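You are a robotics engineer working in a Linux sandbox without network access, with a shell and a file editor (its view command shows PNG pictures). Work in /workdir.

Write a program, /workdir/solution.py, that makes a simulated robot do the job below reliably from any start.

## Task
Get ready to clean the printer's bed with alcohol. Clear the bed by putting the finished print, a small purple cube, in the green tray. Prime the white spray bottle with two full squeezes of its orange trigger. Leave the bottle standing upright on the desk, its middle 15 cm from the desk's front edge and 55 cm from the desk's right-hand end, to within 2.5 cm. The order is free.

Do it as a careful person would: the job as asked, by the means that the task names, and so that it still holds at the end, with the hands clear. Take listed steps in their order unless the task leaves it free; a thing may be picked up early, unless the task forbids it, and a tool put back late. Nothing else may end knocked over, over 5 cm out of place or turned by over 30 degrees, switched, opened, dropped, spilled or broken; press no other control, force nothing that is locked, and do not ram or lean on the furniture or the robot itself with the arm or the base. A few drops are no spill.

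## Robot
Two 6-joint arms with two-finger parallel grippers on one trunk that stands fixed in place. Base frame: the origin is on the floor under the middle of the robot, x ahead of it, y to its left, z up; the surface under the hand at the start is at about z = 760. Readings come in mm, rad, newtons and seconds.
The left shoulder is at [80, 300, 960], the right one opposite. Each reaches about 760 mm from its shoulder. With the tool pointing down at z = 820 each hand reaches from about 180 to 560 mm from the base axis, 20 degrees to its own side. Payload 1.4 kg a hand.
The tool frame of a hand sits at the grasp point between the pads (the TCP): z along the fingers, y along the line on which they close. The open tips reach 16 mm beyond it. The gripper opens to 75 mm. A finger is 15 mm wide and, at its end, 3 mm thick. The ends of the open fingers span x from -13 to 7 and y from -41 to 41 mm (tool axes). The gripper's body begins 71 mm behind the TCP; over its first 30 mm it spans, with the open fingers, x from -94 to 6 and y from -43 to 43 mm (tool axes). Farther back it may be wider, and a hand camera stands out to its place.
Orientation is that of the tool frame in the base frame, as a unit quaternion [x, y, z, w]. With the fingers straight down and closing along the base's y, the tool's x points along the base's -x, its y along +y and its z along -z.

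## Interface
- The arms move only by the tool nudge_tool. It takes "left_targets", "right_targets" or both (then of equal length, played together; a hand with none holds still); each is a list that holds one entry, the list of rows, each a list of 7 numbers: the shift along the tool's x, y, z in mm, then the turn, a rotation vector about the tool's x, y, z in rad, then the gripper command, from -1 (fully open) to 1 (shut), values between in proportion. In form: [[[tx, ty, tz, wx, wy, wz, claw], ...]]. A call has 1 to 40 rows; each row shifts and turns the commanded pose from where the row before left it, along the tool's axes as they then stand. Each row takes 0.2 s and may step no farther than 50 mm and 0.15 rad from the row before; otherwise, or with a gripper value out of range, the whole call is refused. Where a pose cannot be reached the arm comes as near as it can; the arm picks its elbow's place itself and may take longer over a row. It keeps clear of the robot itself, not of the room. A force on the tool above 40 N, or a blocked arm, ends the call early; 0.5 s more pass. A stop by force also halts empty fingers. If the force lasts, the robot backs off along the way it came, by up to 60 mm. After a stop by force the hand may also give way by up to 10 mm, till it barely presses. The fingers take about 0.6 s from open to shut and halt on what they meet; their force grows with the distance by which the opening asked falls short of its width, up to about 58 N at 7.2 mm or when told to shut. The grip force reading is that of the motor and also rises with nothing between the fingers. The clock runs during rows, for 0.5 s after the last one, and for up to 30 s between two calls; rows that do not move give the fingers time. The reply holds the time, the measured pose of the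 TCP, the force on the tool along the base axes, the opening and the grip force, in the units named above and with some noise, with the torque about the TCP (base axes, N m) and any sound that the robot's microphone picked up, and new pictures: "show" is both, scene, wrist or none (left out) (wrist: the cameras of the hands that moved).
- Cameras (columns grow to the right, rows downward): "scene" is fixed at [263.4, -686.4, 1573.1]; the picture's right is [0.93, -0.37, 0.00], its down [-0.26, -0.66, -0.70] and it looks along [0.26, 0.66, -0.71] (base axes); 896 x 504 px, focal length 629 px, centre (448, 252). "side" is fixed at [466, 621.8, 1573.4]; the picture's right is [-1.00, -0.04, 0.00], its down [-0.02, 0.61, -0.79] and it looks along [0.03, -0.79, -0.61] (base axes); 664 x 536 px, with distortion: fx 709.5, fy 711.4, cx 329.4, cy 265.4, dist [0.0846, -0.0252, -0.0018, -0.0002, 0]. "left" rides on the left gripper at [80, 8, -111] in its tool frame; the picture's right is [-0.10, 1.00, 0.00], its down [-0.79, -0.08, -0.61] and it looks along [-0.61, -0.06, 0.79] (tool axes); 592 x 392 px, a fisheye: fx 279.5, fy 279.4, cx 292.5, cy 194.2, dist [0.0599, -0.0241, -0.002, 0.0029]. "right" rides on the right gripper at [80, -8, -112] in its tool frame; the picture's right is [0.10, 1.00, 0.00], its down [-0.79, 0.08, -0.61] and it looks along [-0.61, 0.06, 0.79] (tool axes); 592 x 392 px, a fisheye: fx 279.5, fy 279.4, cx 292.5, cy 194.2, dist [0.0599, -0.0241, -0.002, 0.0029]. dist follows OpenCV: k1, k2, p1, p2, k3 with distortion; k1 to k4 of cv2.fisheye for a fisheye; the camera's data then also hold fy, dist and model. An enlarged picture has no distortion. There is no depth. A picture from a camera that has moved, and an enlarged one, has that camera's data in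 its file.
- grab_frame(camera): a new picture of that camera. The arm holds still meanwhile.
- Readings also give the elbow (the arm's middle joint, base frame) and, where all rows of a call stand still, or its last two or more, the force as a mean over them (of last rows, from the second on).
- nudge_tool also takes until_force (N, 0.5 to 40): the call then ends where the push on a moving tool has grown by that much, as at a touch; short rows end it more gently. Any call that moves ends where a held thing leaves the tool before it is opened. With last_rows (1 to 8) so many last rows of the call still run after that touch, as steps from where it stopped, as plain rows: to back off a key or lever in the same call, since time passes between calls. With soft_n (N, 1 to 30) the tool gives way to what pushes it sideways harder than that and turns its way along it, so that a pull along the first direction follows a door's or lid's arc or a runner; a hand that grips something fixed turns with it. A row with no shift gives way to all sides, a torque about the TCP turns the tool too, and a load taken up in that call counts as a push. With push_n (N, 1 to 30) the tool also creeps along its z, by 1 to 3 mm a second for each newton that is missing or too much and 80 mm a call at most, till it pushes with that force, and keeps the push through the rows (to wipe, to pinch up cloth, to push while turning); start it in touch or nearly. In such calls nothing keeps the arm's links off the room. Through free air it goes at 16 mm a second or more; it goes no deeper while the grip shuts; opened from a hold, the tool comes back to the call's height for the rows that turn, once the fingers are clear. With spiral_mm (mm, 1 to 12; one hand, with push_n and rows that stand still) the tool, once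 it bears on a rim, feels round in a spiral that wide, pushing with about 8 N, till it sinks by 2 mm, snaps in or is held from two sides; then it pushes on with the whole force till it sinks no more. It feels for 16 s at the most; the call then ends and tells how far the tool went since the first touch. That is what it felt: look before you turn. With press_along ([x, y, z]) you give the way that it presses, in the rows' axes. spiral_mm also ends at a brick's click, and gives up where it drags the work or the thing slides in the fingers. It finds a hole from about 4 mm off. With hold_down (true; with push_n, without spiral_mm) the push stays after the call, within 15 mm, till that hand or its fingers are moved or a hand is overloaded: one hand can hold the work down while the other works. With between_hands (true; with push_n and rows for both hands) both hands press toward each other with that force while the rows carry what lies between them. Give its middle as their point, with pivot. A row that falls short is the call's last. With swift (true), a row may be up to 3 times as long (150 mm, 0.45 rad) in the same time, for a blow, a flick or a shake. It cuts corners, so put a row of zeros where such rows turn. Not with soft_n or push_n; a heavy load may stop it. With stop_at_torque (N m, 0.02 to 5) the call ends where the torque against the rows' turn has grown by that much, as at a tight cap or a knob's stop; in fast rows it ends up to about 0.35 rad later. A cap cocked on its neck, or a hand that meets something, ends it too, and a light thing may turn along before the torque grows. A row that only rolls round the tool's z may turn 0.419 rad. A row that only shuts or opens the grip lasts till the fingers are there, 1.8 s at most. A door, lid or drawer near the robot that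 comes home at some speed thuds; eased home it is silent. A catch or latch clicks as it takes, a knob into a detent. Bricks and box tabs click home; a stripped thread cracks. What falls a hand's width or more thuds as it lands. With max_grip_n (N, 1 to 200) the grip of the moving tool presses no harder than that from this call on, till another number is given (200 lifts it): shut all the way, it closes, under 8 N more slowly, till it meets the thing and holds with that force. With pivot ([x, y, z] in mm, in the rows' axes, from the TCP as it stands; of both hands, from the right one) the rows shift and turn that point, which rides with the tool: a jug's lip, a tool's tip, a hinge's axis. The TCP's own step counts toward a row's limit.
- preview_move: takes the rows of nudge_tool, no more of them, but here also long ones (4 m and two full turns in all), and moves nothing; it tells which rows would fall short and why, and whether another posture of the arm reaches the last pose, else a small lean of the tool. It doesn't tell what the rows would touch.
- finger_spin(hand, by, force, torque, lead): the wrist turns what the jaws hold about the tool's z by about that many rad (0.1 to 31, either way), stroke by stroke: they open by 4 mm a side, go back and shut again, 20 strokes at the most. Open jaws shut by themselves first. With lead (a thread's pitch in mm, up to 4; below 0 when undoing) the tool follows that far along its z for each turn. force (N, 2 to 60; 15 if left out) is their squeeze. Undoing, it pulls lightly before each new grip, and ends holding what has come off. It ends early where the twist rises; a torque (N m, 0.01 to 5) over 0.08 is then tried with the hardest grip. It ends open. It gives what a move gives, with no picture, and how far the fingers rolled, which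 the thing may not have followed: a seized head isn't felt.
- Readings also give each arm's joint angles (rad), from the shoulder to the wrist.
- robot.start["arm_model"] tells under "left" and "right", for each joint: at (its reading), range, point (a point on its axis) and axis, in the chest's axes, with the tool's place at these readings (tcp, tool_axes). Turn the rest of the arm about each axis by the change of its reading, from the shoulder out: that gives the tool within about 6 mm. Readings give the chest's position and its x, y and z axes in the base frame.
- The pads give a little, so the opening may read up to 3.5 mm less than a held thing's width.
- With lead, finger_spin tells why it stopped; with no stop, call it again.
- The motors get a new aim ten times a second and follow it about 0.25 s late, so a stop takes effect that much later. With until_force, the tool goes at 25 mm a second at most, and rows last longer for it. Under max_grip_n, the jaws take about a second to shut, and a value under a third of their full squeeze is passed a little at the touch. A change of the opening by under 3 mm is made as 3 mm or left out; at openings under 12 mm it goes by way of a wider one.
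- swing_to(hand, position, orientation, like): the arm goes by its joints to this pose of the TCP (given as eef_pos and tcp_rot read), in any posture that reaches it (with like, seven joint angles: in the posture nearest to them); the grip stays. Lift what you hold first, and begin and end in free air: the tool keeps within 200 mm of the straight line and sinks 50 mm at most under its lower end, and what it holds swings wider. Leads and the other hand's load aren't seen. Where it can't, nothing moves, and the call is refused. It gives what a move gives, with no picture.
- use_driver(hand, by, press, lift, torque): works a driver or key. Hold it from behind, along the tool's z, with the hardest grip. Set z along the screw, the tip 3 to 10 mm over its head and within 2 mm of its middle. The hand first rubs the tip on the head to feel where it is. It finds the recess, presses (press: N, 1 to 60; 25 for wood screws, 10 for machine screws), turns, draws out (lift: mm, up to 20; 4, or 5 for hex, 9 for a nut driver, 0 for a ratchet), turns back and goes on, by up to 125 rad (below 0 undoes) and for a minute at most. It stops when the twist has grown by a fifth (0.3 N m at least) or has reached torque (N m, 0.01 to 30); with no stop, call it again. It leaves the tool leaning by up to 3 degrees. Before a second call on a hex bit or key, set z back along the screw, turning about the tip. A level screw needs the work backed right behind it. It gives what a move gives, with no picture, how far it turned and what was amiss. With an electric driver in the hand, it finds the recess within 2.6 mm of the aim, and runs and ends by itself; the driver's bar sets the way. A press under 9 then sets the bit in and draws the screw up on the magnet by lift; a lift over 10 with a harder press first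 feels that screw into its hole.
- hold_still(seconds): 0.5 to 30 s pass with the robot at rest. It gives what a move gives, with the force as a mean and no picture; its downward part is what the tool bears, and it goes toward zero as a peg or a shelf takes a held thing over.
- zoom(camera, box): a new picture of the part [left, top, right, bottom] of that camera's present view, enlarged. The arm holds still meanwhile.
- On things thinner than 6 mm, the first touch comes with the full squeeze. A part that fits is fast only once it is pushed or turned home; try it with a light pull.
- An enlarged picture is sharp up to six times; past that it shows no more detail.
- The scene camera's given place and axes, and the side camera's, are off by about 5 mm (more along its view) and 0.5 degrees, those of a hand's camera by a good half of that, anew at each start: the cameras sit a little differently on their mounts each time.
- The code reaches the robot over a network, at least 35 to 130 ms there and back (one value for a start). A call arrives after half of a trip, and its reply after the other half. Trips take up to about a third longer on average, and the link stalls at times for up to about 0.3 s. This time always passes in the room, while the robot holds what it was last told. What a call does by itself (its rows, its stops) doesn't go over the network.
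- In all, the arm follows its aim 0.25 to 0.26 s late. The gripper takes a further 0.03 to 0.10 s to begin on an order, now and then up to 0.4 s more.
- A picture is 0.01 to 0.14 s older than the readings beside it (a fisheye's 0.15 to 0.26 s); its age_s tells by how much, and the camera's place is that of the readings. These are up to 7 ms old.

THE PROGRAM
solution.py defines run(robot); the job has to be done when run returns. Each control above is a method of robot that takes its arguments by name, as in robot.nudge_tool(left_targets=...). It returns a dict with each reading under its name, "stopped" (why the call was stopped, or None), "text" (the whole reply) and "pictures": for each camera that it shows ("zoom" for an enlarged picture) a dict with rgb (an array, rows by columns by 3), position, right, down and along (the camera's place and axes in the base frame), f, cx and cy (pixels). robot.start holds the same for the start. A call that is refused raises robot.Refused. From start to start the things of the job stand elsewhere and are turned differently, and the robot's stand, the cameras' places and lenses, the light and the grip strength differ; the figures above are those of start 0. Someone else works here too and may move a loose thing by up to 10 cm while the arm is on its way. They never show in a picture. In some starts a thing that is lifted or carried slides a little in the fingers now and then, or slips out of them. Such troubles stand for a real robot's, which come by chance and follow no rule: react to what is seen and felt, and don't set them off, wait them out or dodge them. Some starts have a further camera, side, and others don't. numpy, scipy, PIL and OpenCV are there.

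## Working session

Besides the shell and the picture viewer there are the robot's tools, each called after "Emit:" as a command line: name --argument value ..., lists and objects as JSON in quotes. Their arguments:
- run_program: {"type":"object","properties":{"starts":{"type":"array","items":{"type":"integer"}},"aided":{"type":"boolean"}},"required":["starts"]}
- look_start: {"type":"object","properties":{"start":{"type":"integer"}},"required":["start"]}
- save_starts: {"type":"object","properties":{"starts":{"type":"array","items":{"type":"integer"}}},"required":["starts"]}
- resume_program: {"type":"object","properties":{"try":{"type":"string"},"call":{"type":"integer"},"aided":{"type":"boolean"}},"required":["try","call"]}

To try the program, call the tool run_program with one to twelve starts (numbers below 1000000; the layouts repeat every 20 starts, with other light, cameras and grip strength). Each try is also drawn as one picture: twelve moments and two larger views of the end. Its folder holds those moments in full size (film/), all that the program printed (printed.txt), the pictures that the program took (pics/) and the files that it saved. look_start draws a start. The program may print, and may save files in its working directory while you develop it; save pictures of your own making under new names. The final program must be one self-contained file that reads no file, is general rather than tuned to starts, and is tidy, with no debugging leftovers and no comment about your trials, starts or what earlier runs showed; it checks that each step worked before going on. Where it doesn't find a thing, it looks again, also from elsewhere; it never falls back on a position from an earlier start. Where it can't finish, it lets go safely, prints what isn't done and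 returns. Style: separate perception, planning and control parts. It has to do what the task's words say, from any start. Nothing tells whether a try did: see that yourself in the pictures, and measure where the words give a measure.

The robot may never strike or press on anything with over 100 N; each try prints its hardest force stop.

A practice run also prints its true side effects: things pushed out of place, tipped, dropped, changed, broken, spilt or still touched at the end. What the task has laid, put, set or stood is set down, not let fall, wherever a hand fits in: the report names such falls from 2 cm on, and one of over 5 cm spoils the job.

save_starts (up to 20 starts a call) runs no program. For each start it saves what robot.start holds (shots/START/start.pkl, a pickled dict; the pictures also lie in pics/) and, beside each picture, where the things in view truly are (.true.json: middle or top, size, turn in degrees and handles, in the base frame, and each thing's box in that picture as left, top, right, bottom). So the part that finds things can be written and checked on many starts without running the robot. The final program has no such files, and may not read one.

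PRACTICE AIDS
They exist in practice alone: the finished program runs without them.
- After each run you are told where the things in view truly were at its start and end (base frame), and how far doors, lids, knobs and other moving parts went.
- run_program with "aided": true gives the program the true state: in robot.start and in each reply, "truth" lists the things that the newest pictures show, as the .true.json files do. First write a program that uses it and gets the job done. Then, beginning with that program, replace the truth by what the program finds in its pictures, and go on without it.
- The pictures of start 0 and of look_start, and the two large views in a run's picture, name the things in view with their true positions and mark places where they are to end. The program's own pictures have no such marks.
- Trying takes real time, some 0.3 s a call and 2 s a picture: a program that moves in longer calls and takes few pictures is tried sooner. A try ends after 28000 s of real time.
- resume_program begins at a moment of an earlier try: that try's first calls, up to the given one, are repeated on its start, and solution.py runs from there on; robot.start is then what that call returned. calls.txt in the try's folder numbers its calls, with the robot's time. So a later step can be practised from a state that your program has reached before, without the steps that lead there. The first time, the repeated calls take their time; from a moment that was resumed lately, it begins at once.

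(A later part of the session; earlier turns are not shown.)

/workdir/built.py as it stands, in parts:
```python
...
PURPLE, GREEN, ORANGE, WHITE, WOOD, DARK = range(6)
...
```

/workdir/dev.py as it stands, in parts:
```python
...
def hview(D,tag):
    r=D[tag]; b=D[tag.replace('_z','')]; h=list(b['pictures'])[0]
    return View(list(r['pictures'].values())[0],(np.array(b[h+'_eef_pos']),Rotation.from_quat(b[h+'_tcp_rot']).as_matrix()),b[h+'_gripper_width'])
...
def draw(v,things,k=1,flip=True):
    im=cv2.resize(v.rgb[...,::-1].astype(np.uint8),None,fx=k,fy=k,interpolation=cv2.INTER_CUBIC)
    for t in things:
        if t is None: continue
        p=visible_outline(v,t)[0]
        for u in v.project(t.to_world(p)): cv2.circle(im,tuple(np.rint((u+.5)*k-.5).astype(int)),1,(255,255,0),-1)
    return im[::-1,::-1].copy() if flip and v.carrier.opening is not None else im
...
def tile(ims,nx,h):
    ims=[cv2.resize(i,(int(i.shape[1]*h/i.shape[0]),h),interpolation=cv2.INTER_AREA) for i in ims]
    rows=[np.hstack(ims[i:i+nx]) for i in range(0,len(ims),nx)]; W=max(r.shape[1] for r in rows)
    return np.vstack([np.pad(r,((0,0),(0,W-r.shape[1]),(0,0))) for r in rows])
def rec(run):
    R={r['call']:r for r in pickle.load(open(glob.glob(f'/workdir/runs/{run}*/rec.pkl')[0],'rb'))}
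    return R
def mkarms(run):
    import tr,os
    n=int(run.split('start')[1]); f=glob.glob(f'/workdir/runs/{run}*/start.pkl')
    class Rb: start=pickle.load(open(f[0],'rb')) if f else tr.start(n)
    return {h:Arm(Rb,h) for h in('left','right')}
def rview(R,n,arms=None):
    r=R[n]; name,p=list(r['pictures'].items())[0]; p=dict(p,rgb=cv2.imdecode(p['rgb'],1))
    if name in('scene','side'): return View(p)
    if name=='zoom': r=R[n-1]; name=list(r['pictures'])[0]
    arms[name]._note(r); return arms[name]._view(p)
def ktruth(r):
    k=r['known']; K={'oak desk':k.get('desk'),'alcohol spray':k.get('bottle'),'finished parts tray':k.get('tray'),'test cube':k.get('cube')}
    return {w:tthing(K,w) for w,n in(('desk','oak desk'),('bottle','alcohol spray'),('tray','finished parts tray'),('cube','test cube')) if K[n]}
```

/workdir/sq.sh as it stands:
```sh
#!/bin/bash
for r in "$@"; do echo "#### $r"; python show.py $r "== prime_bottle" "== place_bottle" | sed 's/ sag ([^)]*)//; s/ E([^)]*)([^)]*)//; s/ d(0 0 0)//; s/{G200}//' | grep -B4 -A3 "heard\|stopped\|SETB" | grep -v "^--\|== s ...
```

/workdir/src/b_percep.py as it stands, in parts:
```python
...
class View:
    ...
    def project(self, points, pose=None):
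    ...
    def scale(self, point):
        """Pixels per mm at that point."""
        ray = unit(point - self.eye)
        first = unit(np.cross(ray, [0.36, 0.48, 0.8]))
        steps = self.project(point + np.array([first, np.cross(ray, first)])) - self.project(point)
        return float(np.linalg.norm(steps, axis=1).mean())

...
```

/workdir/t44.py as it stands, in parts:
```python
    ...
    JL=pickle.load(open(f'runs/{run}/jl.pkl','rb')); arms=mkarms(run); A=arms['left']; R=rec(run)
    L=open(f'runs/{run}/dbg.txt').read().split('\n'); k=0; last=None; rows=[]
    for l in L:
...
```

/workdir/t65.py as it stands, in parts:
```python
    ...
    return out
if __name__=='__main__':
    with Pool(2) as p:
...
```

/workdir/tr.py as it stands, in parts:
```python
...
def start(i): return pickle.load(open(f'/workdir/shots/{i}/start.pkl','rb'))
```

Emit:
run_program --starts '[60,65,95,64,70,76,61,62]' --aided true

```text
start 60: the program ran to its end; ended at 615 s after 299 calls; force stops 0; side effects: spray tipped; bracket grey was pushed out of place; picture: runs/027_start60/film.png
truly, at the start (base frame, mm): test cube middle [661.0, -180.0, 918.0], turned 6.0 degrees; finished parts tray middle [531.0, -306.0, 775.0], turned -169.0 degrees; alcohol spray trigger middle [682.0, 42.0, 940.0], turned to -0.0 degrees (shut 0.0, open 20.0); alcohol spray middle [682.0, 73.0, 872.0], turned 90.0 degrees; oak desk middle [796.0, 395.0, 380.0], turned -90.0 degrees; printed gear middle [484.0, -363.0, 767.0], turned -129.0 degrees; printed bracket middle [514.0, -261.0, 782.0], turned -157.0 degrees; test cube middle [562.0, -296.0, 774.0], turned -152.0 degrees; printed gear middle [569.0, -356.0, 767.0], turned -149.0 degrees; printed bracket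 middle [579.0, -245.0, 782.0], turned -169.0 degrees; test cube middle [598.0, -296.0, 774.0], turned -169.0 degrees; printed gear middle [612.0, -344.0, 767.0], turned -169.0 degrees; front right levelling wheel middle [680.0, -285.0, 875.0], turned to -0.0 degrees (shut -1080.0, open 1080.0); printed bracket middle [695.0, 290.0, 778.0], turned -66.0 degrees; front left levelling wheel middle [680.0, -113.0, 875.0], turned to -0.0 degrees (shut -1080.0, open 1080.0); test cube middle [710.0, 408.0, 770.0], turned -39.0 degrees
truly, at the end (base frame, mm): test cube middle [661.0, -180.0, 918.0], turned 6.0 degrees; finished parts tray middle [531.0, -306.0, 775.0], turned -169.0 degrees; alcohol spray trigger middle [740.0, 245.0, 776.0], turned to -0.0 degrees (shut 0.0, open 20.0); alcohol spray middle [677.0, 284.0, 782.0], turned 83.0 degrees; oak desk middle [796.0, 395.0, 380.0], turned -90.0 degrees; front left levelling wheel middle [680.0, -113.0, 875.0], turned to -0.0 degrees (shut -1080.0, open 1080.0); printed bracket middle [514.0, -261.0, 782.0], turned -157.0 degrees; printed bracket middle [579.0, -245.0, 782.0], turned -169.0 degrees; left hot end fan middle [777.0, 0.0, 1130.0], turned to 0.0 degrees (shut 0.0, open 360.0)
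truly, parts that move: alcohol spray trigger turns from 0 (shut) to 20 (open) degrees: -0 at the start, -0 to -0 on the way, -0 at the end; front right levelling wheel turns from -1080 (shut) to 1080 (open) degrees: -0 at the start, -0 to -0 on the way, -0 at the end; front left levelling wheel turns from -1080 (shut) to 1080 (open) degrees: -0 at the start, -0 to -0 on the way, -0 at the end; print bed slides from -50 (shut) to 110 (open) mm: 110 at the start, 110 to 110 on the way, 110 at the end; printer start button slides from 0 (shut) to 2 (open) mm: -0 at the start, -0 to -0 on the way, -0 at the end; left hot end fan turns from 0 (shut) to 360 (open) degrees: 0 at the start, 0 to 0 on the way, 0 at the end; menu knob turns from 0 (shut) to 280 (open) degrees: 0 at the start, 0 to 0 on the way, 0 at the end; right hot end fan turns from 0 (shut) to 360 (open) degrees: -0 at the start, -0 to -0 on the way, -0 at the end
Setback: the cube was not found within reach.
Setback: the cube was not found within reach.
Setback: the left arm was at the end of its reach.
Setback: the left arm was at the end of its reach.
Setback: the left arm was at the end of its reach.
Setback: the left arm was at the end of its reach.
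Setback: the left arm was at the end of its reach.
Setback: the left arm was at the end of its reach.
Setback: the left arm was at the end of its reach.
Setback: the left arm was at the end of its reach.
Setback: the left arm was at the end of its reach.
Setback: the left arm was at the end of its reach.
Setback: the left arm was at the end of its reach.
Setback: the left arm was at the end of its reach.
Setback: the left arm was at the end of its reach.
Setback: the left arm was stopped (left hand): the held thing left the tool; the commanded pose is now the measured one.
Setback: the left arm was at the end of its reach.
Setback: the cube was not found within reach.
Setback: the cube was not found within reach.
Not done: the cube is not in the tray; the bottle is not primed; the bottle does not stand in its place.

start 65: the program ran to its end; ended at 170 s after 107 calls; force stops 0; side effects: none; picture: runs/027_start65/film.png
truly, at the start (base frame, mm): test cube middle [693.0, -172.0, 918.0], turned 63.0 degrees; finished parts tray middle [527.0, -271.0, 775.0], turned 21.0 degrees; alcohol spray trigger middle [467.0, 129.0, 940.0], turned to -0.0 degrees (shut 0.0, open 20.0); alcohol spray middle [467.0, 160.0, 872.0], turned 90.0 degrees; oak desk middle [796.0, 395.0, 380.0], turned -90.0 degrees; test cube middle [462.0, -292.0, 774.0], turned 21.0 degrees; printed gear middle [440.0, -248.0, 767.0], turned 21.0 degrees; printed bracket middle [491.0, -339.0, 782.0], turned 21.0 degrees; test cube middle [498.0, -286.0, 774.0], turned 38.0 degrees; printed gear middle [481.0, -228.0, 767.0], turned 41.0 degrees; printed bracket middle [551.0, -312.0, 782.0], turned 33.0 degrees; printed gear middle [564.0, -207.0, 767.0], turned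 61.0 degrees; front right levelling wheel middle [680.0, -285.0, 875.0], turned to -0.0 degrees (shut -1080.0, open 1080.0); printed bracket middle [695.0, 290.0, 778.0], turned -66.0 degrees; front left levelling wheel middle [680.0, -113.0, 875.0], turned to -0.0 degrees (shut -1080.0, open 1080.0); test cube middle [710.0, 408.0, 770.0], turned -39.0 degrees
truly, at the end (base frame, mm): test cube middle [530.0, -263.0, 774.0], turned 125.0 degrees; finished parts tray middle [527.0, -271.0, 775.0], turned 21.0 degrees; alcohol spray trigger middle [527.0, 5.0, 940.0], turned to -0.0 degrees (shut 0.0, open 20.0); alcohol spray middle [528.0, 36.0, 872.0], turned 87.0 degrees; oak desk middle [796.0, 395.0, 380.0], turned -90.0 degrees; printed gear middle [440.0, -248.0, 767.0], turned 21.0 degrees; printed gear middle [481.0, -228.0, 767.0], turned 41.0 degrees; test cube middle [462.0, -292.0, 774.0], turned 21.0 degrees; test cube middle [498.0, -286.0, 774.0], turned 38.0 degrees; printed bracket middle [491.0, -339.0, 782.0], turned 21.0 degrees; printed gear middle [564.0, -207.0, 767.0], turned 61.0 degrees; printed bracket middle [551.0, -312.0, 782.0], turned 33.0 degrees; front left levelling wheel middle [680.0, -113.0, 875.0], turned to 0.0 degrees (shut -1080.0, open 1080.0); front right levelling wheel middle [680.0, -285.0, 875.0], turned to 0.0 degrees (shut -1080.0, open 1080.0); build sheet middle [762.0, -199.0, 907.0], turned -90.0 degrees; print bed middle [765.0, -199.0, 896.0], slid to 110.0 (shut -50.0, open 110.0)
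truly, parts that move: alcohol spray trigger turns from 0 (shut) to 20 (open) degrees: -0 at the start, -0 to 20 on the way, -0 at the end; front right levelling wheel turns from -1080 (shut) to 1080 (open) degrees: -0 at the start, -0 to -0 on the way, 0 at the end; front left levelling wheel turns from -1080 (shut) to 1080 (open) degrees: -0 at the start, -0 to -0 on the way, 0 at the end; print bed slides from -50 (shut) to 110 (open) mm: 110 at the start, 110 to 110 on the way, 110 at the end; printer start button slides from 0 (shut) to 2 (open) mm: -0 at the start, -0 to -0 on the way, -0 at the end; menu knob turns from 0 (shut) to 280 (open) degrees: 0 at the start, 0 to 0 on the way, 0 at the end; light bar switch turns from -13 (shut) to 13 (open) degrees: 13 at the start, 13 to 13 on the way, 13 at the end; left hot end fan turns from 0 (shut) to 360 (open) degrees: 0 at the start, 0 to 0 on the way, 0 at the end
The job is done.

start 95: the program ran to its end; ended at 449 s after 144 calls; force stops 0; side effects: spray tipped; picture: runs/027_start95/film.png
truly, at the start (base frame, mm): test cube middle [738.0, -161.0, 918.0], turned -74.0 degrees; finished parts tray middle [646.0, -202.0, 775.0], turned -110.0 degrees; alcohol spray trigger middle [584.0, 165.0, 940.0], turned to -0.0 degrees (shut 0.0, open 20.0); alcohol spray middle [584.0, 196.0, 872.0], turned 90.0 degrees; oak desk middle [846.0, 395.0, 380.0], turned -90.0 degrees; printed bracket middle [599.0, -194.0, 782.0], turned -98.0 degrees; printed gear middle [671.0, -271.0, 767.0], turned -70.0 degrees; printed bracket middle [617.0, -130.0, 782.0], turned -110.0 degrees; test cube middle [653.0, -171.0, 774.0], turned -93.0 degrees; front right levelling wheel middle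 [730.0, -285.0, 875.0], turned to -0.0 degrees (shut -1080.0, open 1080.0); test cube middle [672.0, -139.0, 774.0], turned -110.0 degrees; printed gear middle [708.0, -194.0, 767.0], turned -90.0 degrees; printed bracket middle [745.0, 290.0, 778.0], turned -66.0 degrees; printed gear middle [719.0, -151.0, 767.0], turned -110.0 degrees; front left levelling wheel middle [730.0, -113.0, 875.0], turned to -0.0 degrees (shut -1080.0, open 1080.0); test cube middle [760.0, 408.0, 770.0], turned -39.0 degrees
truly, at the end (base frame, mm): test cube middle [608.0, -254.0, 774.0], turned -36.0 degrees; finished parts tray middle [647.0, -202.0, 775.0], turned -109.0 degrees; alcohol spray trigger middle [806.0, 104.0, 776.0], turned to -0.0 degrees (shut 0.0, open 20.0); alcohol spray middle [753.0, 155.0, 782.0], turned 71.0 degrees; oak desk middle [846.0, 395.0, 380.0], turned -90.0 degrees; printed bracket middle [600.0, -194.0, 782.0], turned -97.0 degrees; printed bracket middle [618.0, -130.0, 782.0], turned -109.0 degrees; test cube middle [653.0, -170.0, 774.0], turned -92.0 degrees; front right levelling wheel middle [730.0, -285.0, 875.0], turned to 0.0 degrees (shut -1080.0, open 1080.0); test cube middle [672.0, -139.0, 774.0], turned -109.0 degrees; front left levelling wheel middle [730.0, -113.0, 875.0], turned to 0.0 degrees (shut -1080.0, open 1080.0); printed gear middle [672.0, -271.0, 767.0], turned -69.0 degrees; printed gear middle [709.0, -194.0, 767.0], turned -89.0 degrees; printed gear middle [720.0, -150.0, 767.0], turned -109.0 degrees; build sheet middle [812.0, -199.0, 907.0], turned -90.0 degrees; print bed middle [815.0, -199.0, 896.0], slid to 110.0 (shut -50.0, open 110.0)
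truly, parts that move: alcohol spray trigger turns from 0 (shut) to 20 (open) degrees: -0 at the start, -0 to 20 on the way, -0 at the end; front right levelling wheel turns from -1080 (shut) to 1080 (open) degrees: -0 at the start, -0 to -0 on the way, 0 at the end; front left levelling wheel turns from -1080 (shut) to 1080 (open) degrees: -0 at the start, -0 to -0 on the way, 0 at the end; print bed slides from -50 (shut) to 110 (open) mm: 110 at the start, 110 to 110 on the way, 110 at the end; printer start button slides from 0 (shut) to 2 (open) mm: -0 at the start, -0 to -0 on the way, -0 at the end; menu knob turns from 0 (shut) to 280 (open) degrees: 0 at the start, 0 to 0 on the way, 0 at the end; rear left levelling wheel turns from -1080 (shut) to 1080 (open) degrees: -0 at the start, -0 to -0 on the way, 0 at the end; light bar switch turns from -13 (shut) to 13 (open) degrees: 13 at the start, 13 to 13 on the way, 13 at the end
Setback: the left arm was stopped (left hand): the held thing left the tool; the commanded pose is now the measured one.
Setback: the bottle was not found within reach.
Setback: the bottle was not found within reach.
Not done: the bottle does not stand in its place.

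start 64: the program ran to its end; ended at 168 s after 111 calls; force stops 0; side effects: none; picture: runs/027_start64/film.png
truly, at the start (base frame, mm): test cube middle [725.0, -143.0, 918.0], turned -166.0 degrees; finished parts tray middle [542.0, -238.0, 775.0], turned 153.0 degrees; alcohol spray trigger middle [570.0, 175.0, 940.0], turned to -0.0 degrees (shut 0.0, open 20.0); alcohol spray middle [570.0, 206.0, 872.0], turned 90.0 degrees; oak desk middle [846.0, 395.0, 380.0], turned -90.0 degrees; printed gear middle [470.0, -255.0, 767.0], turned -167.0 degrees; printed gear middle [542.0, -301.0, 767.0], turned 173.0 degrees; test cube middle [572.0, -249.0, 774.0], turned 170.0 degrees; printed gear middle [584.0, -317.0, 767.0], turned 153.0 degrees; printed bracket middle [556.0, -192.0, 782.0], turned 165.0 degrees; test cube middle [601.0, -271.0, 774.0], turned 153.0 degrees; printed bracket middle [617.0, -218.0, 782.0], turned 153.0 degrees; front right levelling wheel middle [730.0, -285.0, 875.0], turned to -0.0 degrees (shut -1080.0, open 1080.0); printed bracket middle [745.0, 290.0, 778.0], turned -66.0 degrees; front left levelling wheel middle [730.0, -113.0, 875.0], turned to -0.0 degrees (shut -1080.0, open 1080.0); test cube middle [760.0, 408.0, 770.0], turned -39.0 degrees
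truly, at the end (base frame, mm): test cube middle [493.0, -189.0, 774.0], turned 158.0 degrees; finished parts tray middle [542.0, -238.0, 775.0], turned 153.0 degrees; alcohol spray trigger middle [570.0, -4.0, 940.0], turned to -0.0 degrees (shut 0.0, open 20.0); alcohol spray middle [571.0, 26.0, 872.0], turned 88.0 degrees; oak desk middle [846.0, 395.0, 380.0], turned -90.0 degrees; printed gear middle [470.0, -255.0, 767.0], turned -167.0 degrees; printed bracket middle [556.0, -192.0, 782.0], turned 165.0 degrees; test cube middle [572.0, -249.0, 774.0], turned 170.0 degrees; printed gear middle [542.0, -301.0, 767.0], turned 173.0 degrees; test cube middle [601.0, -271.0, 774.0], turned 153.0 degrees; printed bracket middle [617.0, -218.0, 782.0], turned 153.0 degrees; printed gear middle [584.0, -317.0, 767.0], turned 153.0 degrees; front left levelling wheel middle [730.0, -113.0, 875.0], turned to -0.0 degrees (shut -1080.0, open 1080.0); front right levelling wheel middle [730.0, -285.0, 875.0], turned to -0.0 degrees (shut -1080.0, open 1080.0); build sheet middle [812.0, -199.0, 907.0], turned -90.0 degrees; print bed middle [815.0, -199.0, 896.0], slid to 110.0 (shut -50.0, open 110.0)
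truly, parts that move: alcohol spray trigger turns from 0 (shut) to 20 (open) degrees: -0 at the start, -0 to 20 on the way, -0 at the end; front right levelling wheel turns from -1080 (shut) to 1080 (open) degrees: -0 at the start, -0 to -0 on the way, -0 at the end; front left levelling wheel turns from -1080 (shut) to 1080 (open) degrees: -0 at the start, -0 to -0 on the way, -0 at the end; print bed slides from -50 (shut) to 110 (open) mm: 110 at the start, 110 to 110 on the way, 110 at the end; printer start button slides from 0 (shut) to 2 (open) mm: -0 at the start, -0 to -0 on the way, -0 at the end; menu knob turns from 0 (shut) to 280 (open) degrees: 0 at the start, 0 to 0 on the way, 0 at the end; rear left levelling wheel turns from -1080 (shut) to 1080 (open) degrees: -0 at the start, -0 to -0 on the way, -0 at the end; light bar switch turns from -13 (shut) to 13 (open) degrees: 13 at the start, 13 to 13 on the way, 13 at the end
The job is done.

start 70: the program ran to its end; ended at 178 s after 108 calls; force stops 0; side effects: none; picture: runs/027_start70/film.png
truly, at the start (base frame, mm): test cube middle [638.0, -101.0, 918.0], turned -159.0 degrees; finished parts tray middle [533.0, -174.0, 775.0], turned -128.0 degrees; alcohol spray trigger middle [435.0, 71.0, 940.0], turned to -0.0 degrees (shut 0.0, open 20.0); alcohol spray middle [435.0, 102.0, 872.0], turned 90.0 degrees; oak desk middle [746.0, 395.0, 380.0], turned -90.0 degrees; printed gear middle [535.0, -248.0, 767.0], turned -88.0 degrees; printed bracket middle [491.0, -151.0, 782.0], turned -116.0 degrees; test cube middle [550.0, -146.0, 774.0], turned -111.0 degrees; printed gear middle [594.0, -187.0, 767.0], turned -108.0 degrees; printed bracket middle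 [645.0, 290.0, 778.0], turned -66.0 degrees; printed bracket middle [529.0, -97.0, 782.0], turned -128.0 degrees; test cube middle [577.0, -122.0, 774.0], turned -128.0 degrees; printed gear middle [619.0, -149.0, 767.0], turned -128.0 degrees; front left levelling wheel middle [630.0, -113.0, 875.0], turned to -0.0 degrees (shut -1080.0, open 1080.0); test cube middle [660.0, 408.0, 770.0], turned -39.0 degrees; build sheet middle [711.0, -199.0, 907.0], turned -90.0 degrees
truly, at the end (base frame, mm): test cube middle [483.0, -212.0, 774.0], turned -136.0 degrees; finished parts tray middle [533.0, -174.0, 775.0], turned -128.0 degrees; alcohol spray trigger middle [475.0, 6.0, 940.0], turned to -0.0 degrees (shut 0.0, open 20.0); alcohol spray middle [476.0, 36.0, 872.0], turned 88.0 degrees; oak desk middle [746.0, 395.0, 380.0], turned -90.0 degrees; printed bracket middle [491.0, -151.0, 782.0], turned -116.0 degrees; printed gear middle [535.0, -248.0, 767.0], turned -88.0 degrees; test cube middle [550.0, -146.0, 774.0], turned -111.0 degrees; printed bracket middle [529.0, -97.0, 782.0], turned -128.0 degrees; front left levelling wheel middle [630.0, -113.0, 875.0], turned to -0.0 degrees (shut -1080.0, open 1080.0); front right levelling wheel middle [630.0, -285.0, 875.0], turned to -0.0 degrees (shut -1080.0, open 1080.0); test cube middle [577.0, -122.0, 774.0], turned -128.0 degrees; printed gear middle [594.0, -187.0, 767.0], turned -108.0 degrees; printed gear middle [619.0, -149.0, 767.0], turned -128.0 degrees; build sheet middle [712.0, -199.0, 907.0], turned -90.0 degrees; print bed middle [715.0, -199.0, 896.0], slid to 110.0 (shut -50.0, open 110.0)
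truly, parts that move: alcohol spray trigger turns from 0 (shut) to 20 (open) degrees: -0 at the start, -0 to 20 on the way, -0 at the end; front left levelling wheel turns from -1080 (shut) to 1080 (open) degrees: -0 at the start, -0 to -0 on the way, -0 at the end; print bed slides from -50 (shut) to 110 (open) mm: 110 at the start, 110 to 110 on the way, 110 at the end; printer start button slides from 0 (shut) to 2 (open) mm: -0 at the start, -0 to -0 on the way, -0 at the end; menu knob turns from 0 (shut) to 280 (open) degrees: 0 at the start, 0 to 0 on the way, 0 at the end; front right levelling wheel turns from -1080 (shut) to 1080 (open) degrees: -0 at the start, -0 to -0 on the way, -0 at the end; rear left levelling wheel turns from -1080 (shut) to 1080 (open) degrees: -0 at the start, -0 to -0 on the way, -0 at the end; left hot end fan turns from 0 (shut) to 360 (open) degrees: 0 at the start, 0 to 0 on the way, 0 at the end
The job is done.

start 76: the program ran to its end; ended at 186 s after 121 calls; force stops 0; side effects: none; picture: runs/027_start76/film.png
truly, at the start (base frame, mm): test cube middle [628.0, -103.0, 918.0], turned -93.0 degrees; finished parts tray middle [486.0, -283.0, 775.0], turned -153.0 degrees; alcohol spray trigger middle [602.0, 160.0, 940.0], turned to -0.0 degrees (shut 0.0, open 20.0); alcohol spray middle [602.0, 191.0, 872.0], turned 90.0 degrees; oak desk middle [746.0, 395.0, 380.0], turned -90.0 degrees; printed gear middle [456.0, -351.0, 767.0], turned -113.0 degrees; printed bracket middle [458.0, -245.0, 782.0], turned -141.0 degrees; test cube middle [513.0, -265.0, 774.0], turned -136.0 degrees; printed gear middle [536.0, -320.0, 767.0], turned -133.0 degrees; printed bracket middle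 [515.0, -211.0, 782.0], turned -153.0 degrees; test cube middle [548.0, -255.0, 774.0], turned -153.0 degrees; printed gear middle [575.0, -297.0, 767.0], turned -153.0 degrees; front right levelling wheel middle [630.0, -285.0, 875.0], turned to -0.0 degrees (shut -1080.0, open 1080.0); printed bracket middle [645.0, 290.0, 778.0], turned -66.0 degrees; front left levelling wheel middle [630.0, -113.0, 875.0], turned to -0.0 degrees (shut -1080.0, open 1080.0); test cube middle [660.0, 408.0, 770.0], turned -39.0 degrees
truly, at the end (base frame, mm): test cube middle [419.0, -286.0, 774.0], turned -54.0 degrees; finished parts tray middle [486.0, -283.0, 775.0], turned -153.0 degrees; alcohol spray trigger middle [486.0, 4.0, 940.0], turned to -0.0 degrees (shut 0.0, open 20.0); alcohol spray middle [489.0, 34.0, 872.0], turned 85.0 degrees; oak desk middle [746.0, 395.0, 380.0], turned -90.0 degrees; printed bracket middle [458.0, -245.0, 782.0], turned -141.0 degrees; printed bracket middle [515.0, -211.0, 782.0], turned -153.0 degrees; test cube middle [513.0, -265.0, 774.0], turned -136.0 degrees; printed gear middle [456.0, -351.0, 767.0], turned -113.0 degrees; test cube middle [548.0, -255.0, 774.0], turned -153.0 degrees; front left levelling wheel middle [630.0, -113.0, 875.0], turned to -0.0 degrees (shut -1080.0, open 1080.0); printed gear middle [536.0, -320.0, 767.0], turned -133.0 degrees; front right levelling wheel middle [630.0, -285.0, 875.0], turned to -0.0 degrees (shut -1080.0, open 1080.0); printed gear middle [575.0, -297.0, 767.0], turned -153.0 degrees; build sheet middle [712.0, -199.0, 907.0], turned -90.0 degrees; print bed middle [715.0, -199.0, 896.0], slid to 110.0 (shut -50.0, open 110.0)
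truly, parts that move: alcohol spray trigger turns from 0 (shut) to 20 (open) degrees: -0 at the start, -0 to 20 on the way, -0 at the end; front right levelling wheel turns from -1080 (shut) to 1080 (open) degrees: -0 at the start, -0 to -0 on the way, -0 at the end; front left levelling wheel turns from -1080 (shut) to 1080 (open) degrees: -0 at the start, -0 to -0 on the way, -0 at the end; print bed slides from -50 (shut) to 110 (open) mm: 110 at the start, 110 to 110 on the way, 110 at the end; printer start button slides from 0 (shut) to 2 (open) mm: -0 at the start, -0 to -0 on the way, -0 at the end; menu knob turns from 0 (shut) to 280 (open) degrees: 0 at the start, 0 to 0 on the way, 0 at the end; left hot end fan turns from 0 (shut) to 360 (open) degrees: 0 at the start, 0 to 0 on the way, 0 at the end; rear left levelling wheel turns from -1080 (shut) to 1080 (open) degrees: -0 at the start, -0 to -0 on the way, -0 at the end
Setback: the cube has moved as the hand came near.
Setback: the bottle has moved as the hand came near.
The job is done.

start 61: the program ran to its end; ended at 350 s after 199 calls; force stops 0; side effects: none; picture: runs/027_start61/film.png
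truly, at the start (base frame, mm): test cube middle [691.0, -209.0, 918.0], turned -84.0 degrees; finished parts tray middle [616.0, -211.0, 775.0], turned -53.0 degrees; alcohol spray trigger middle [669.0, 2.0, 940.0], turned to -0.0 degrees (shut 0.0, open 20.0); alcohol spray middle [669.0, 33.0, 872.0], turned 90.0 degrees; oak desk middle [796.0, 345.0, 380.0], turned -90.0 degrees; printed bracket middle [540.0, -196.0, 782.0], turned -53.0 degrees; printed bracket middle [583.0, -246.0, 782.0], turned -41.0 degrees; test cube middle [594.0, -188.0, 774.0], turned -36.0 degrees; test cube middle [577.0, -155.0, 774.0], turned -53.0 degrees; front right levelling wheel middle [680.0, -335.0, 875.0], turned to -0.0 degrees (shut -1080.0, open 1080.0); printed gear middle [613.0, -121.0, 767.0], turned -53.0 degrees; printed gear middle [644.0, -155.0, 767.0], turned -33.0 degrees; front left levelling wheel middle [680.0, -163.0, 875.0], turned to -0.0 degrees (shut -1080.0, open 1080.0); printed gear middle [688.0, -228.0, 767.0], turned -13.0 degrees; printed bracket middle [695.0, 240.0, 778.0], turned -66.0 degrees; test cube middle [710.0, 358.0, 770.0], turned -39.0 degrees
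truly, at the end (base frame, mm): test cube middle [691.0, -209.0, 918.0], turned -84.0 degrees; finished parts tray middle [616.0, -211.0, 775.0], turned -53.0 degrees; alcohol spray trigger middle [528.0, -39.0, 940.0], turned to -0.0 degrees (shut 0.0, open 20.0); alcohol spray middle [529.0, -8.0, 872.0], turned 88.0 degrees; oak desk middle [796.0, 345.0, 380.0], turned -90.0 degrees; printed bracket middle [540.0, -196.0, 782.0], turned -53.0 degrees; printed bracket middle [583.0, -246.0, 782.0], turned -41.0 degrees; test cube middle [577.0, -155.0, 774.0], turned -53.0 degrees; test cube middle [594.0, -188.0, 774.0], turned -36.0 degrees; front left levelling wheel middle [680.0, -163.0, 875.0], turned to -0.0 degrees (shut -1080.0, open 1080.0); front right levelling wheel middle [680.0, -335.0, 875.0], turned to -0.0 degrees (shut -1080.0, open 1080.0); printed gear middle [613.0, -121.0, 767.0], turned -53.0 degrees; printed gear middle [644.0, -155.0, 767.0], turned -33.0 degrees; printed gear middle [688.0, -228.0, 767.0], turned -13.0 degrees; build sheet middle [761.0, -249.0, 907.0], turned -90.0 degrees; print bed middle [765.0, -249.0, 896.0], slid to 110.0 (shut -50.0, open 110.0)
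truly, parts that move: alcohol spray trigger turns from 0 (shut) to 20 (open) degrees: -0 at the start, -0 to 20 on the way, -0 at the end; front right levelling wheel turns from -1080 (shut) to 1080 (open) degrees: -0 at the start, -0 to -0 on the way, -0 at the end; front left levelling wheel turns from -1080 (shut) to 1080 (open) degrees: -0 at the start, -0 to -0 on the way, -0 at the end; print bed slides from -50 (shut) to 110 (open) mm: 110 at the start, 110 to 110 on the way, 110 at the end; left hot end fan turns from 0 (shut) to 360 (open) degrees: 0 at the start, 0 to 0 on the way, 0 at the end; printer start button slides from 0 (shut) to 2 (open) mm: -0 at the start, -0 to -0 on the way, -0 at the end; menu knob turns from 0 (shut) to 280 (open) degrees: 0 at the start, 0 to 0 on the way, 0 at the end; right hot end fan turns from 0 (shut) to 360 (open) degrees: -0 at the start, -0 to -0 on the way, -0 at the end
Setback: the cube was not found within reach.
Setback: the cube was not found within reach.
Setback: the cube was not found within reach.
Setback: the cube was not found within reach.
Not done: the cube is not in the tray.

start 62: the program ran to its end; ended at 196 s after 123 calls; force stops 0; side effects: none; picture: runs/027_start62/film.png
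truly, at the start (base frame, mm): test cube middle [665.0, -107.0, 918.0], turned 127.0 degrees; finished parts tray middle [543.0, -275.0, 775.0], turned 83.0 degrees; alcohol spray trigger middle [599.0, 227.0, 940.0], turned to -0.0 degrees (shut 0.0, open 20.0); alcohol spray middle [599.0, 258.0, 872.0], turned 90.0 degrees; oak desk middle [796.0, 395.0, 380.0], turned -90.0 degrees; printed gear middle [484.0, -296.0, 767.0], turned 103.0 degrees; printed gear middle [483.0, -341.0, 767.0], turned 83.0 degrees; test cube middle [532.0, -342.0, 774.0], turned 83.0 degrees; printed gear middle [503.0, -213.0, 767.0], turned 123.0 degrees; test cube middle [543.0, -307.0, 774.0], turned 100.0 degrees; printed bracket middle [587.0, -339.0, 782.0], turned 83.0 degrees; printed bracket middle [591.0, -273.0, 782.0], turned 95.0 degrees; front right levelling wheel middle [680.0, -285.0, 875.0], turned to -0.0 degrees (shut -1080.0, open 1080.0); printed bracket middle [695.0, 290.0, 778.0], turned -66.0 degrees; front left levelling wheel middle [680.0, -113.0, 875.0], turned to -0.0 degrees (shut -1080.0, open 1080.0); test cube middle [710.0, 408.0, 770.0], turned -39.0 degrees
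truly, at the end (base frame, mm): test cube middle [563.0, -214.0, 774.0], turned 92.0 degrees; finished parts tray middle [543.0, -275.0, 775.0], turned 83.0 degrees; alcohol spray trigger middle [513.0, 8.0, 940.0], turned to -0.0 degrees (shut 0.0, open 20.0); alcohol spray middle [523.0, 37.0, 873.0], turned 72.0 degrees; oak desk middle [796.0, 395.0, 380.0], turned -90.0 degrees; printed gear middle [503.0, -213.0, 767.0], turned 123.0 degrees; printed gear middle [484.0, -296.0, 767.0], turned 103.0 degrees; printed gear middle [483.0, -341.0, 767.0], turned 83.0 degrees; test cube middle [543.0, -307.0, 774.0], turned 100.0 degrees; test cube middle [532.0, -342.0, 774.0], turned 83.0 degrees; printed bracket middle [591.0, -273.0, 782.0], turned 95.0 degrees; front left levelling wheel middle [680.0, -113.0, 875.0], turned to 0.0 degrees (shut -1080.0, open 1080.0); printed bracket middle [587.0, -339.0, 782.0], turned 83.0 degrees; front right levelling wheel middle [680.0, -285.0, 875.0], turned to 0.0 degrees (shut -1080.0, open 1080.0); build sheet middle [761.0, -199.0, 907.0], turned -90.0 degrees; print bed middle [765.0, -199.0, 896.0], slid to 110.0 (shut -50.0, open 110.0)
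truly, parts that move: alcohol spray trigger turns from 0 (shut) to 20 (open) degrees: -0 at the start, -0 to 20 on the way, -0 at the end; front right levelling wheel turns from -1080 (shut) to 1080 (open) degrees: -0 at the start, -0 to -0 on the way, 0 at the end; front left levelling wheel turns from -1080 (shut) to 1080 (open) degrees: -0 at the start, -0 to -0 on the way, 0 at the end; print bed slides from -50 (shut) to 110 (open) mm: 110 at the start, 110 to 110 on the way, 110 at the end; printer start button slides from 0 (shut) to 2 (open) mm: -0 at the start, -0 to -0 on the way, -0 at the end; menu knob turns from 0 (shut) to 280 (open) degrees: 0 at the start, 0 to 0 on the way, 0 at the end; left hot end fan turns from 0 (shut) to 360 (open) degrees: 0 at the start, 0 to 0 on the way, 0 at the end; rear left levelling wheel turns from -1080 (shut) to 1080 (open) degrees: -0 at the start, -0 to -0 on the way, 0 at the end
Setback: the cube has moved as the hand came near.
Setback: the bottle has moved as the hand came near.
The job is done.
```

```bash
cd /workdir
f(){ grep -v "miss (\| r n[12] " | sed 's/ E([^)]*)([^)]*)//' | cut -c1-160; }; sed -n '/== inspect_cube/,$p' runs/027_start61/dbg.txt | f | head -32; echo ......; sed -n '/== inspect_cube/,$p' runs/027_start60/dbg.txt | f | head -14; ls runs/027_start61/pics | grep png | head -20
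```

```text
== inspect_cube
== sightings
    [10] find_cube None 0.0s
    [11] find_cube cube(698 -206 908) y5 m1.00 err(7 3 -0) y-1 0.1s
    [11] plan_path (576 -217 999) c175 m27 0.0s
  12 28.2 r n6 d(87 16 11) -> (581.7 -217.8 1001.1) y8 p55 F(1 -0 2) w74.9 g0.1  
    [13] find_cube None 0.0s
    [14] find_cube cube(688 -204 908) y9 m0.99 err(-3 5 -0) y3 0.1s
    [15] find_cube None 0.0s
    [15] plan_path (409 -195 1063) c173 m26 0.0s
  16 33.1 r n11 d(-159 15 95) -> (415.0 -194.1 1064.2) y15 p69 F(4 0 2) w74.9 g0.0  
    [17] find_cube cube(688 -210 908) y5 m1.00 err(-3 -1 -0) y-1 0.1s
    [17] plan_path (566 -220 999) c175 m27 0.0s
  18 36.8 r n10 d(170 -39 -41) -> (573.9 -220.4 1006.6) y7 p53 F(-10 -1 -4) w74.9 g0.1  
    [19] find_cube None 0.0s
    [19] plan_path (525 -230 1032) c179 m37 0.0s
  20 39.2 r n4 d(-44 -8 42) -> (531.7 -228.2 1035.7) y7 p59 F(-2 -0 -3) w74.9 g0.0  
    [21] find_cube None 0.0s
    [21] plan_path (502 -86 1032) c170 m21 0.0s
  22 42.6 r n9 d(-45 139 -11) -> (508.2 -84.9 1034.6) y24 p59 F(-5 -3 -4) w74.9 g0.2  
    [23] find_cube cube(690 -209 908) y3 m0.89 err(-1 -0 -0) y-3 0.1s
    [23] plan_path (568 -220 999) c167 m22 0.0s
  24 46.1 r n9 d(45 -145 -36) -> (573.9 -220.8 1002.6) y8 p54 F(-3 -0 1) w74.9 g0.2  
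    [25] find_cube None 0.0s
    [25] plan_path (313 -158 1063) c174 m32 0.0s
  26 50.7 r n15 d(-255 25 102) -> (317.4 -153.6 1066.4) y27 p69 F(1 0 -1) w74.9 g0.1  
    [27] find_cube cube(688 -211 908) y7 m1.00 err(-3 -2 -0) y1 0.1s
    [27] plan_path (566 -221 999) c175 m32 0.0s
  28 55.4 r n15 d(250 -115 -36) -> (573.2 -221.3 1003.3) y7 p54 F(-10 -1 -4) w74.9 g0.2  
    [29] find_cube None 0.0s
    [29] plan_path (293 -318 1063) c176 m28 0.0s
  30 60.2 r n16 d(-276 -58 102) -> (298.7 -314.2 1064.5) y-7 p69 F(1 0 0) w74.9 g0.0  
......
== inspect_cube
== sightings
    [9] find_cube None 0.0s
    [10] find_cube cube(652 -175 908) y2 m0.86 err(-9 5 -0) y-4 0.1s
    [10] plan_path (539 -189 1005) c181 m21 0.0s
  11 23.6 r n10 d(96 129 18) -> (539.8 -190.4 1004.3) y14 p60 F(-7 -2 -4) w75.0 g0.2  
    [12] find_cube None 0.0s
    [13] find_cube cube(665 -175 908) y5 m1.00 err(4 5 -0) y-1 0.1s
    [13] plan_path (551 -188 1005) c181 m26 0.0s
    [15] find_cube None 0.0s
    [15] plan_path (409 -195 1063) c180 m25 0.0s
  16 29.2 r n9 d(-139 -13 78) -> (412.8 -195.5 1064.0) y19 p71 F(6 1 4) w75.0 g0.0  
    [17] find_cube None 0.0s
    [17] plan_path (525 -230 1032) c209 m25 0.0s
000_left.png
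000_right.png
000_scene.png
000_side.png
005_right.png
006_scene.png
010_right.png
011_zoom.png
013_right.png
014_scene.png
016_right.png
017_side.png
018_right.png
021_right.png
023_right.png
026_right.png
028_right.png
031_right.png
033_right.png
036_right.png
```

```bash
cd /workdir && cat > t67.py <<'E'
from dev import *
ims=[]
for run,ns in (('027_start61',(13,19)),('027_start60',(12,15))):
    R=rec(run); arms=mkarms(run)
    for n in ns:
        v=rview(R,n,arms); tr=ktruth(R[n])['cube']; px=v.project(tr.place+[0,0,10])
        m=v.maps[PURPLE]; print(run,n,px.round(),'purple max',m.max().round(2))
        _,_,stats,mid=cv2.connectedComponentsWithStats((m>0.95).astype(np.uint8))
        o=1+np.argsort(-stats[1:,4])[:20]; print([(tuple(mid[i].round().astype(int).tolist()),int(stats[i,4])) for i in o])
        ims.append(np.hstack([draw(v,[],1,False),cv2.cvtColor((m.clip(0,1.5)*170).astype(np.uint8),cv2.COLOR_GRAY2BGR)]))
cv2.imwrite('/tmp/v.png',tile([ims[0],ims[2]],1,392))
E
OMP_NUM_THREADS=1 python t67.py
```

```text
027_start61 13 [274. 140.] purple max 1.44
[((450, 307), 66), ((278, 139), 21), ((271, 139), 16), ((284, 140), 11), ((434, 207), 8), ((458, 100), 4), ((270, 144), 2)]
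027_start61 19 [277. 136.] purple max 1.25
[((283, 138), 19), ((276, 136), 18), ((451, 303), 13), ((457, 97), 6), ((436, 202), 4), ((270, 134), 1)]
027_start60 12 [267. 152.] purple max 0.88
[]
027_start60 15 [267. 147.] purple max 0.9
[]
```

View /tmp/v.png

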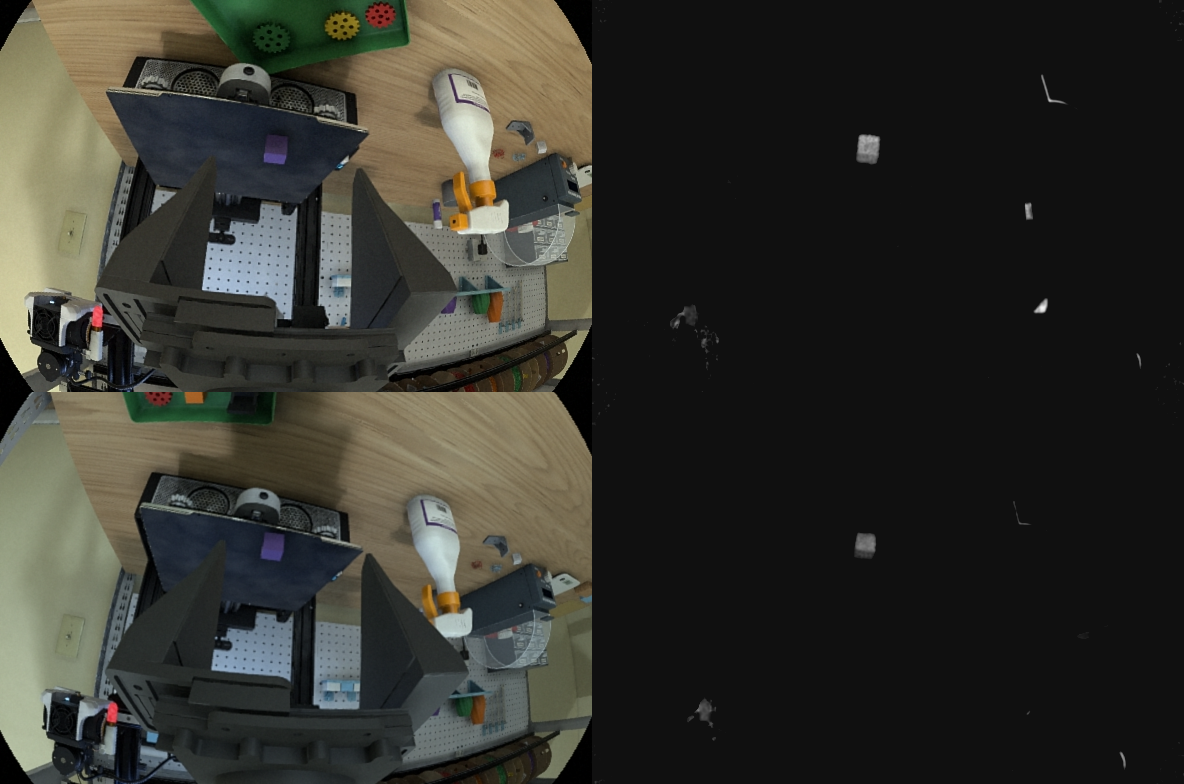

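```bash
cd /workdir && cat > t68.py <<'E'
from dev import *
import os
from multiprocessing import Pool
def ratios(px):
    l=np.log(np.asarray(px,float).reshape(-1,3)+10); return np.median(l[:,0]-l[:,1]),np.median(l[:,2]-l[:,1]),np.exp(np.median(l[:,1]))-10
def one(run):
    try:
        R=rec(run); arms=mkarms(run)
    except Exception as e: return None
    L=open(f'runs/{run}/dbg.txt').read()
    import re
    ns=[int(x) for x in re.findall(r'\[(\d+)\] fit cube',L)]
    if run=='027_start61': ns=[13]
    if run=='027_start60': ns=[12]
    if not ns or 'right' not in (R[ns[0]].get('pictures') or {}): return None
    n=ns[0]; v=rview(R,n,arms); K=ktruth(R[n])
    if 'cube' not in K: return None
    px=v.project(K['cube'].place+[0,0,10]); s=v.scale(K['cube'].place)
    l=np.log(cv2.GaussianBlur(v.rgb,(0,0),3)+10); m=np.minimum(l[...,0]-l[...,1]+0.15,0.6*(l[...,2]-l[...,1]))
    yy,xx=np.mgrid[:392,:592]; m[np.hypot(xx-px[0],yy-px[1])>65]=-9
    y,x=np.unravel_index(m.argmax(),m.shape); d=np.hypot(xx-x,yy-y)
    cube=ratios(v.rgb[d<6*s]); bed=ratios(v.rgb[(d>18*s)&(d<26*s)])
    body=ratios(v.rgb[325:370,170:380])
    st=arms['right'].robot.start['pictures']['right']['rgb']; body0=ratios(st[325:370,170:380])
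    return run,cube,bed,body,body0
if __name__=='__main__':
    runs=[f.split('/')[-2] for f in sorted(glob.glob('runs/0[12]*/start.pkl')) if os.path.exists(f.replace('start.pkl','rec.pkl'))]
    seen={}
    for r in runs: seen[r.split('_')[1]]=r
    with Pool(2) as p: O=[o for o in p.map(one,list(seen.values()),1) if o]
    pickle.dump(O,open('col.pkl','wb'))
    O.sort(key=lambda o:o[1][0])
    for o in O[:14]+O[-5:]: print(o[0],*['(%.2f %.2f %3.0f)'%x for x in o[1:]])
    A=np.array([np.ravel(o[1:]) for o in O]); print(len(A)); print(A.mean(0).round(2)); print(A.std(0).round(3))
    print((A[:,:2]-A[:,6:8]).std(0),(A[:,:2]-A[:,9:11]).std(0),(A[:,:2]-A[:,3:5]).std(0),(A[:,:2]-A[:,3:5]).mean(0))
E
OMP_NUM_THREADS=1 python t68.py
```

```text
027_start60 (0.14 0.53  55) (-0.19 0.24  31) (-0.10 -0.02  40) (-0.10 0.00  44)
027_start61 (0.15 0.50  56) (-0.12 0.19  34) (-0.02 -0.09  45) (-0.03 -0.07  47)
023_start25 (0.18 0.56  67) (-0.07 0.17  32) (0.04 -0.15  34) (0.03 -0.13  34)
024_start47 (0.19 0.58  80) (-0.08 0.22  38) (0.04 -0.10  51) (0.03 -0.08  55)
023_start20 (0.19 0.57  46) (-0.10 0.23  28) (0.00 -0.02  28) (0.00 0.00  29)
022_start7 (0.19 0.55  70) (-0.08 0.18  32) (0.03 -0.10  46) (0.02 -0.09  39)
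019_start0 (0.19 0.51  54) (-0.05 0.17  28) (0.04 -0.12  32) (0.04 -0.12  30)
017_start17 (0.19 0.57  66) (-0.09 0.15  40) (-0.02 -0.06  31) (-0.03 -0.03  36)
027_start70 (0.19 0.57  52) (-0.05 0.12  24) (0.00 -0.06  34) (-0.01 -0.05  34)
025_start63 (0.20 0.57  59) (-0.02 0.15  33) (0.02 -0.08  34) (0.00 -0.06  35)
026_start58 (0.20 0.56  55) (-0.04 0.14  34) (0.04 -0.14  28) (0.03 -0.12  38)
025_start59 (0.21 0.51  59) (-0.06 0.14  27) (0.06 -0.18  39) (0.05 -0.17  40)
023_start21 (0.21 0.55  95) (-0.03 0.17  55) (0.05 -0.08  61) (0.04 -0.06  62)
025_start53 (0.22 0.60  43) (-0.10 0.24  26) (0.00 -0.05  30) (0.00 -0.04  34)
017_start15 (0.30 0.54  41) (0.02 0.12  39) (0.07 -0.06  30) (0.07 -0.05  34)
017_start16 (0.30 0.57  66) (0.13 0.11  40) (0.12 -0.13  48) (0.12 -0.12  42)
025_start28 (0.30 0.53  47) (-0.03 0.15  35) (0.05 -0.10  44) (0.04 -0.08  41)
023_start24 (0.30 0.55  61) (0.04 0.15  37) (0.11 -0.08  29) (0.11 -0.07  31)
024_start49 (0.44 0.50  40) (0.06 0.11  36) (0.14 -0.14  39) (0.13 -0.12  42)
55
[ 2.300e-01  5.500e-01  6.005e+01 -2.000e-02  1.500e-01  3.595e+01
  5.000e-02 -1.000e-01  3.858e+01  4.000e-02 -8.000e-02  4.080e+01]
[ 0.044  0.036 12.746  0.051  0.037  7.066  0.04   0.04   6.819  0.039
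  0.04   7.533]
[0.03382066 0.04052751] [0.03295369 0.04082222] [0.04172347 0.03676419] [0.25724966 0.39690481]
```

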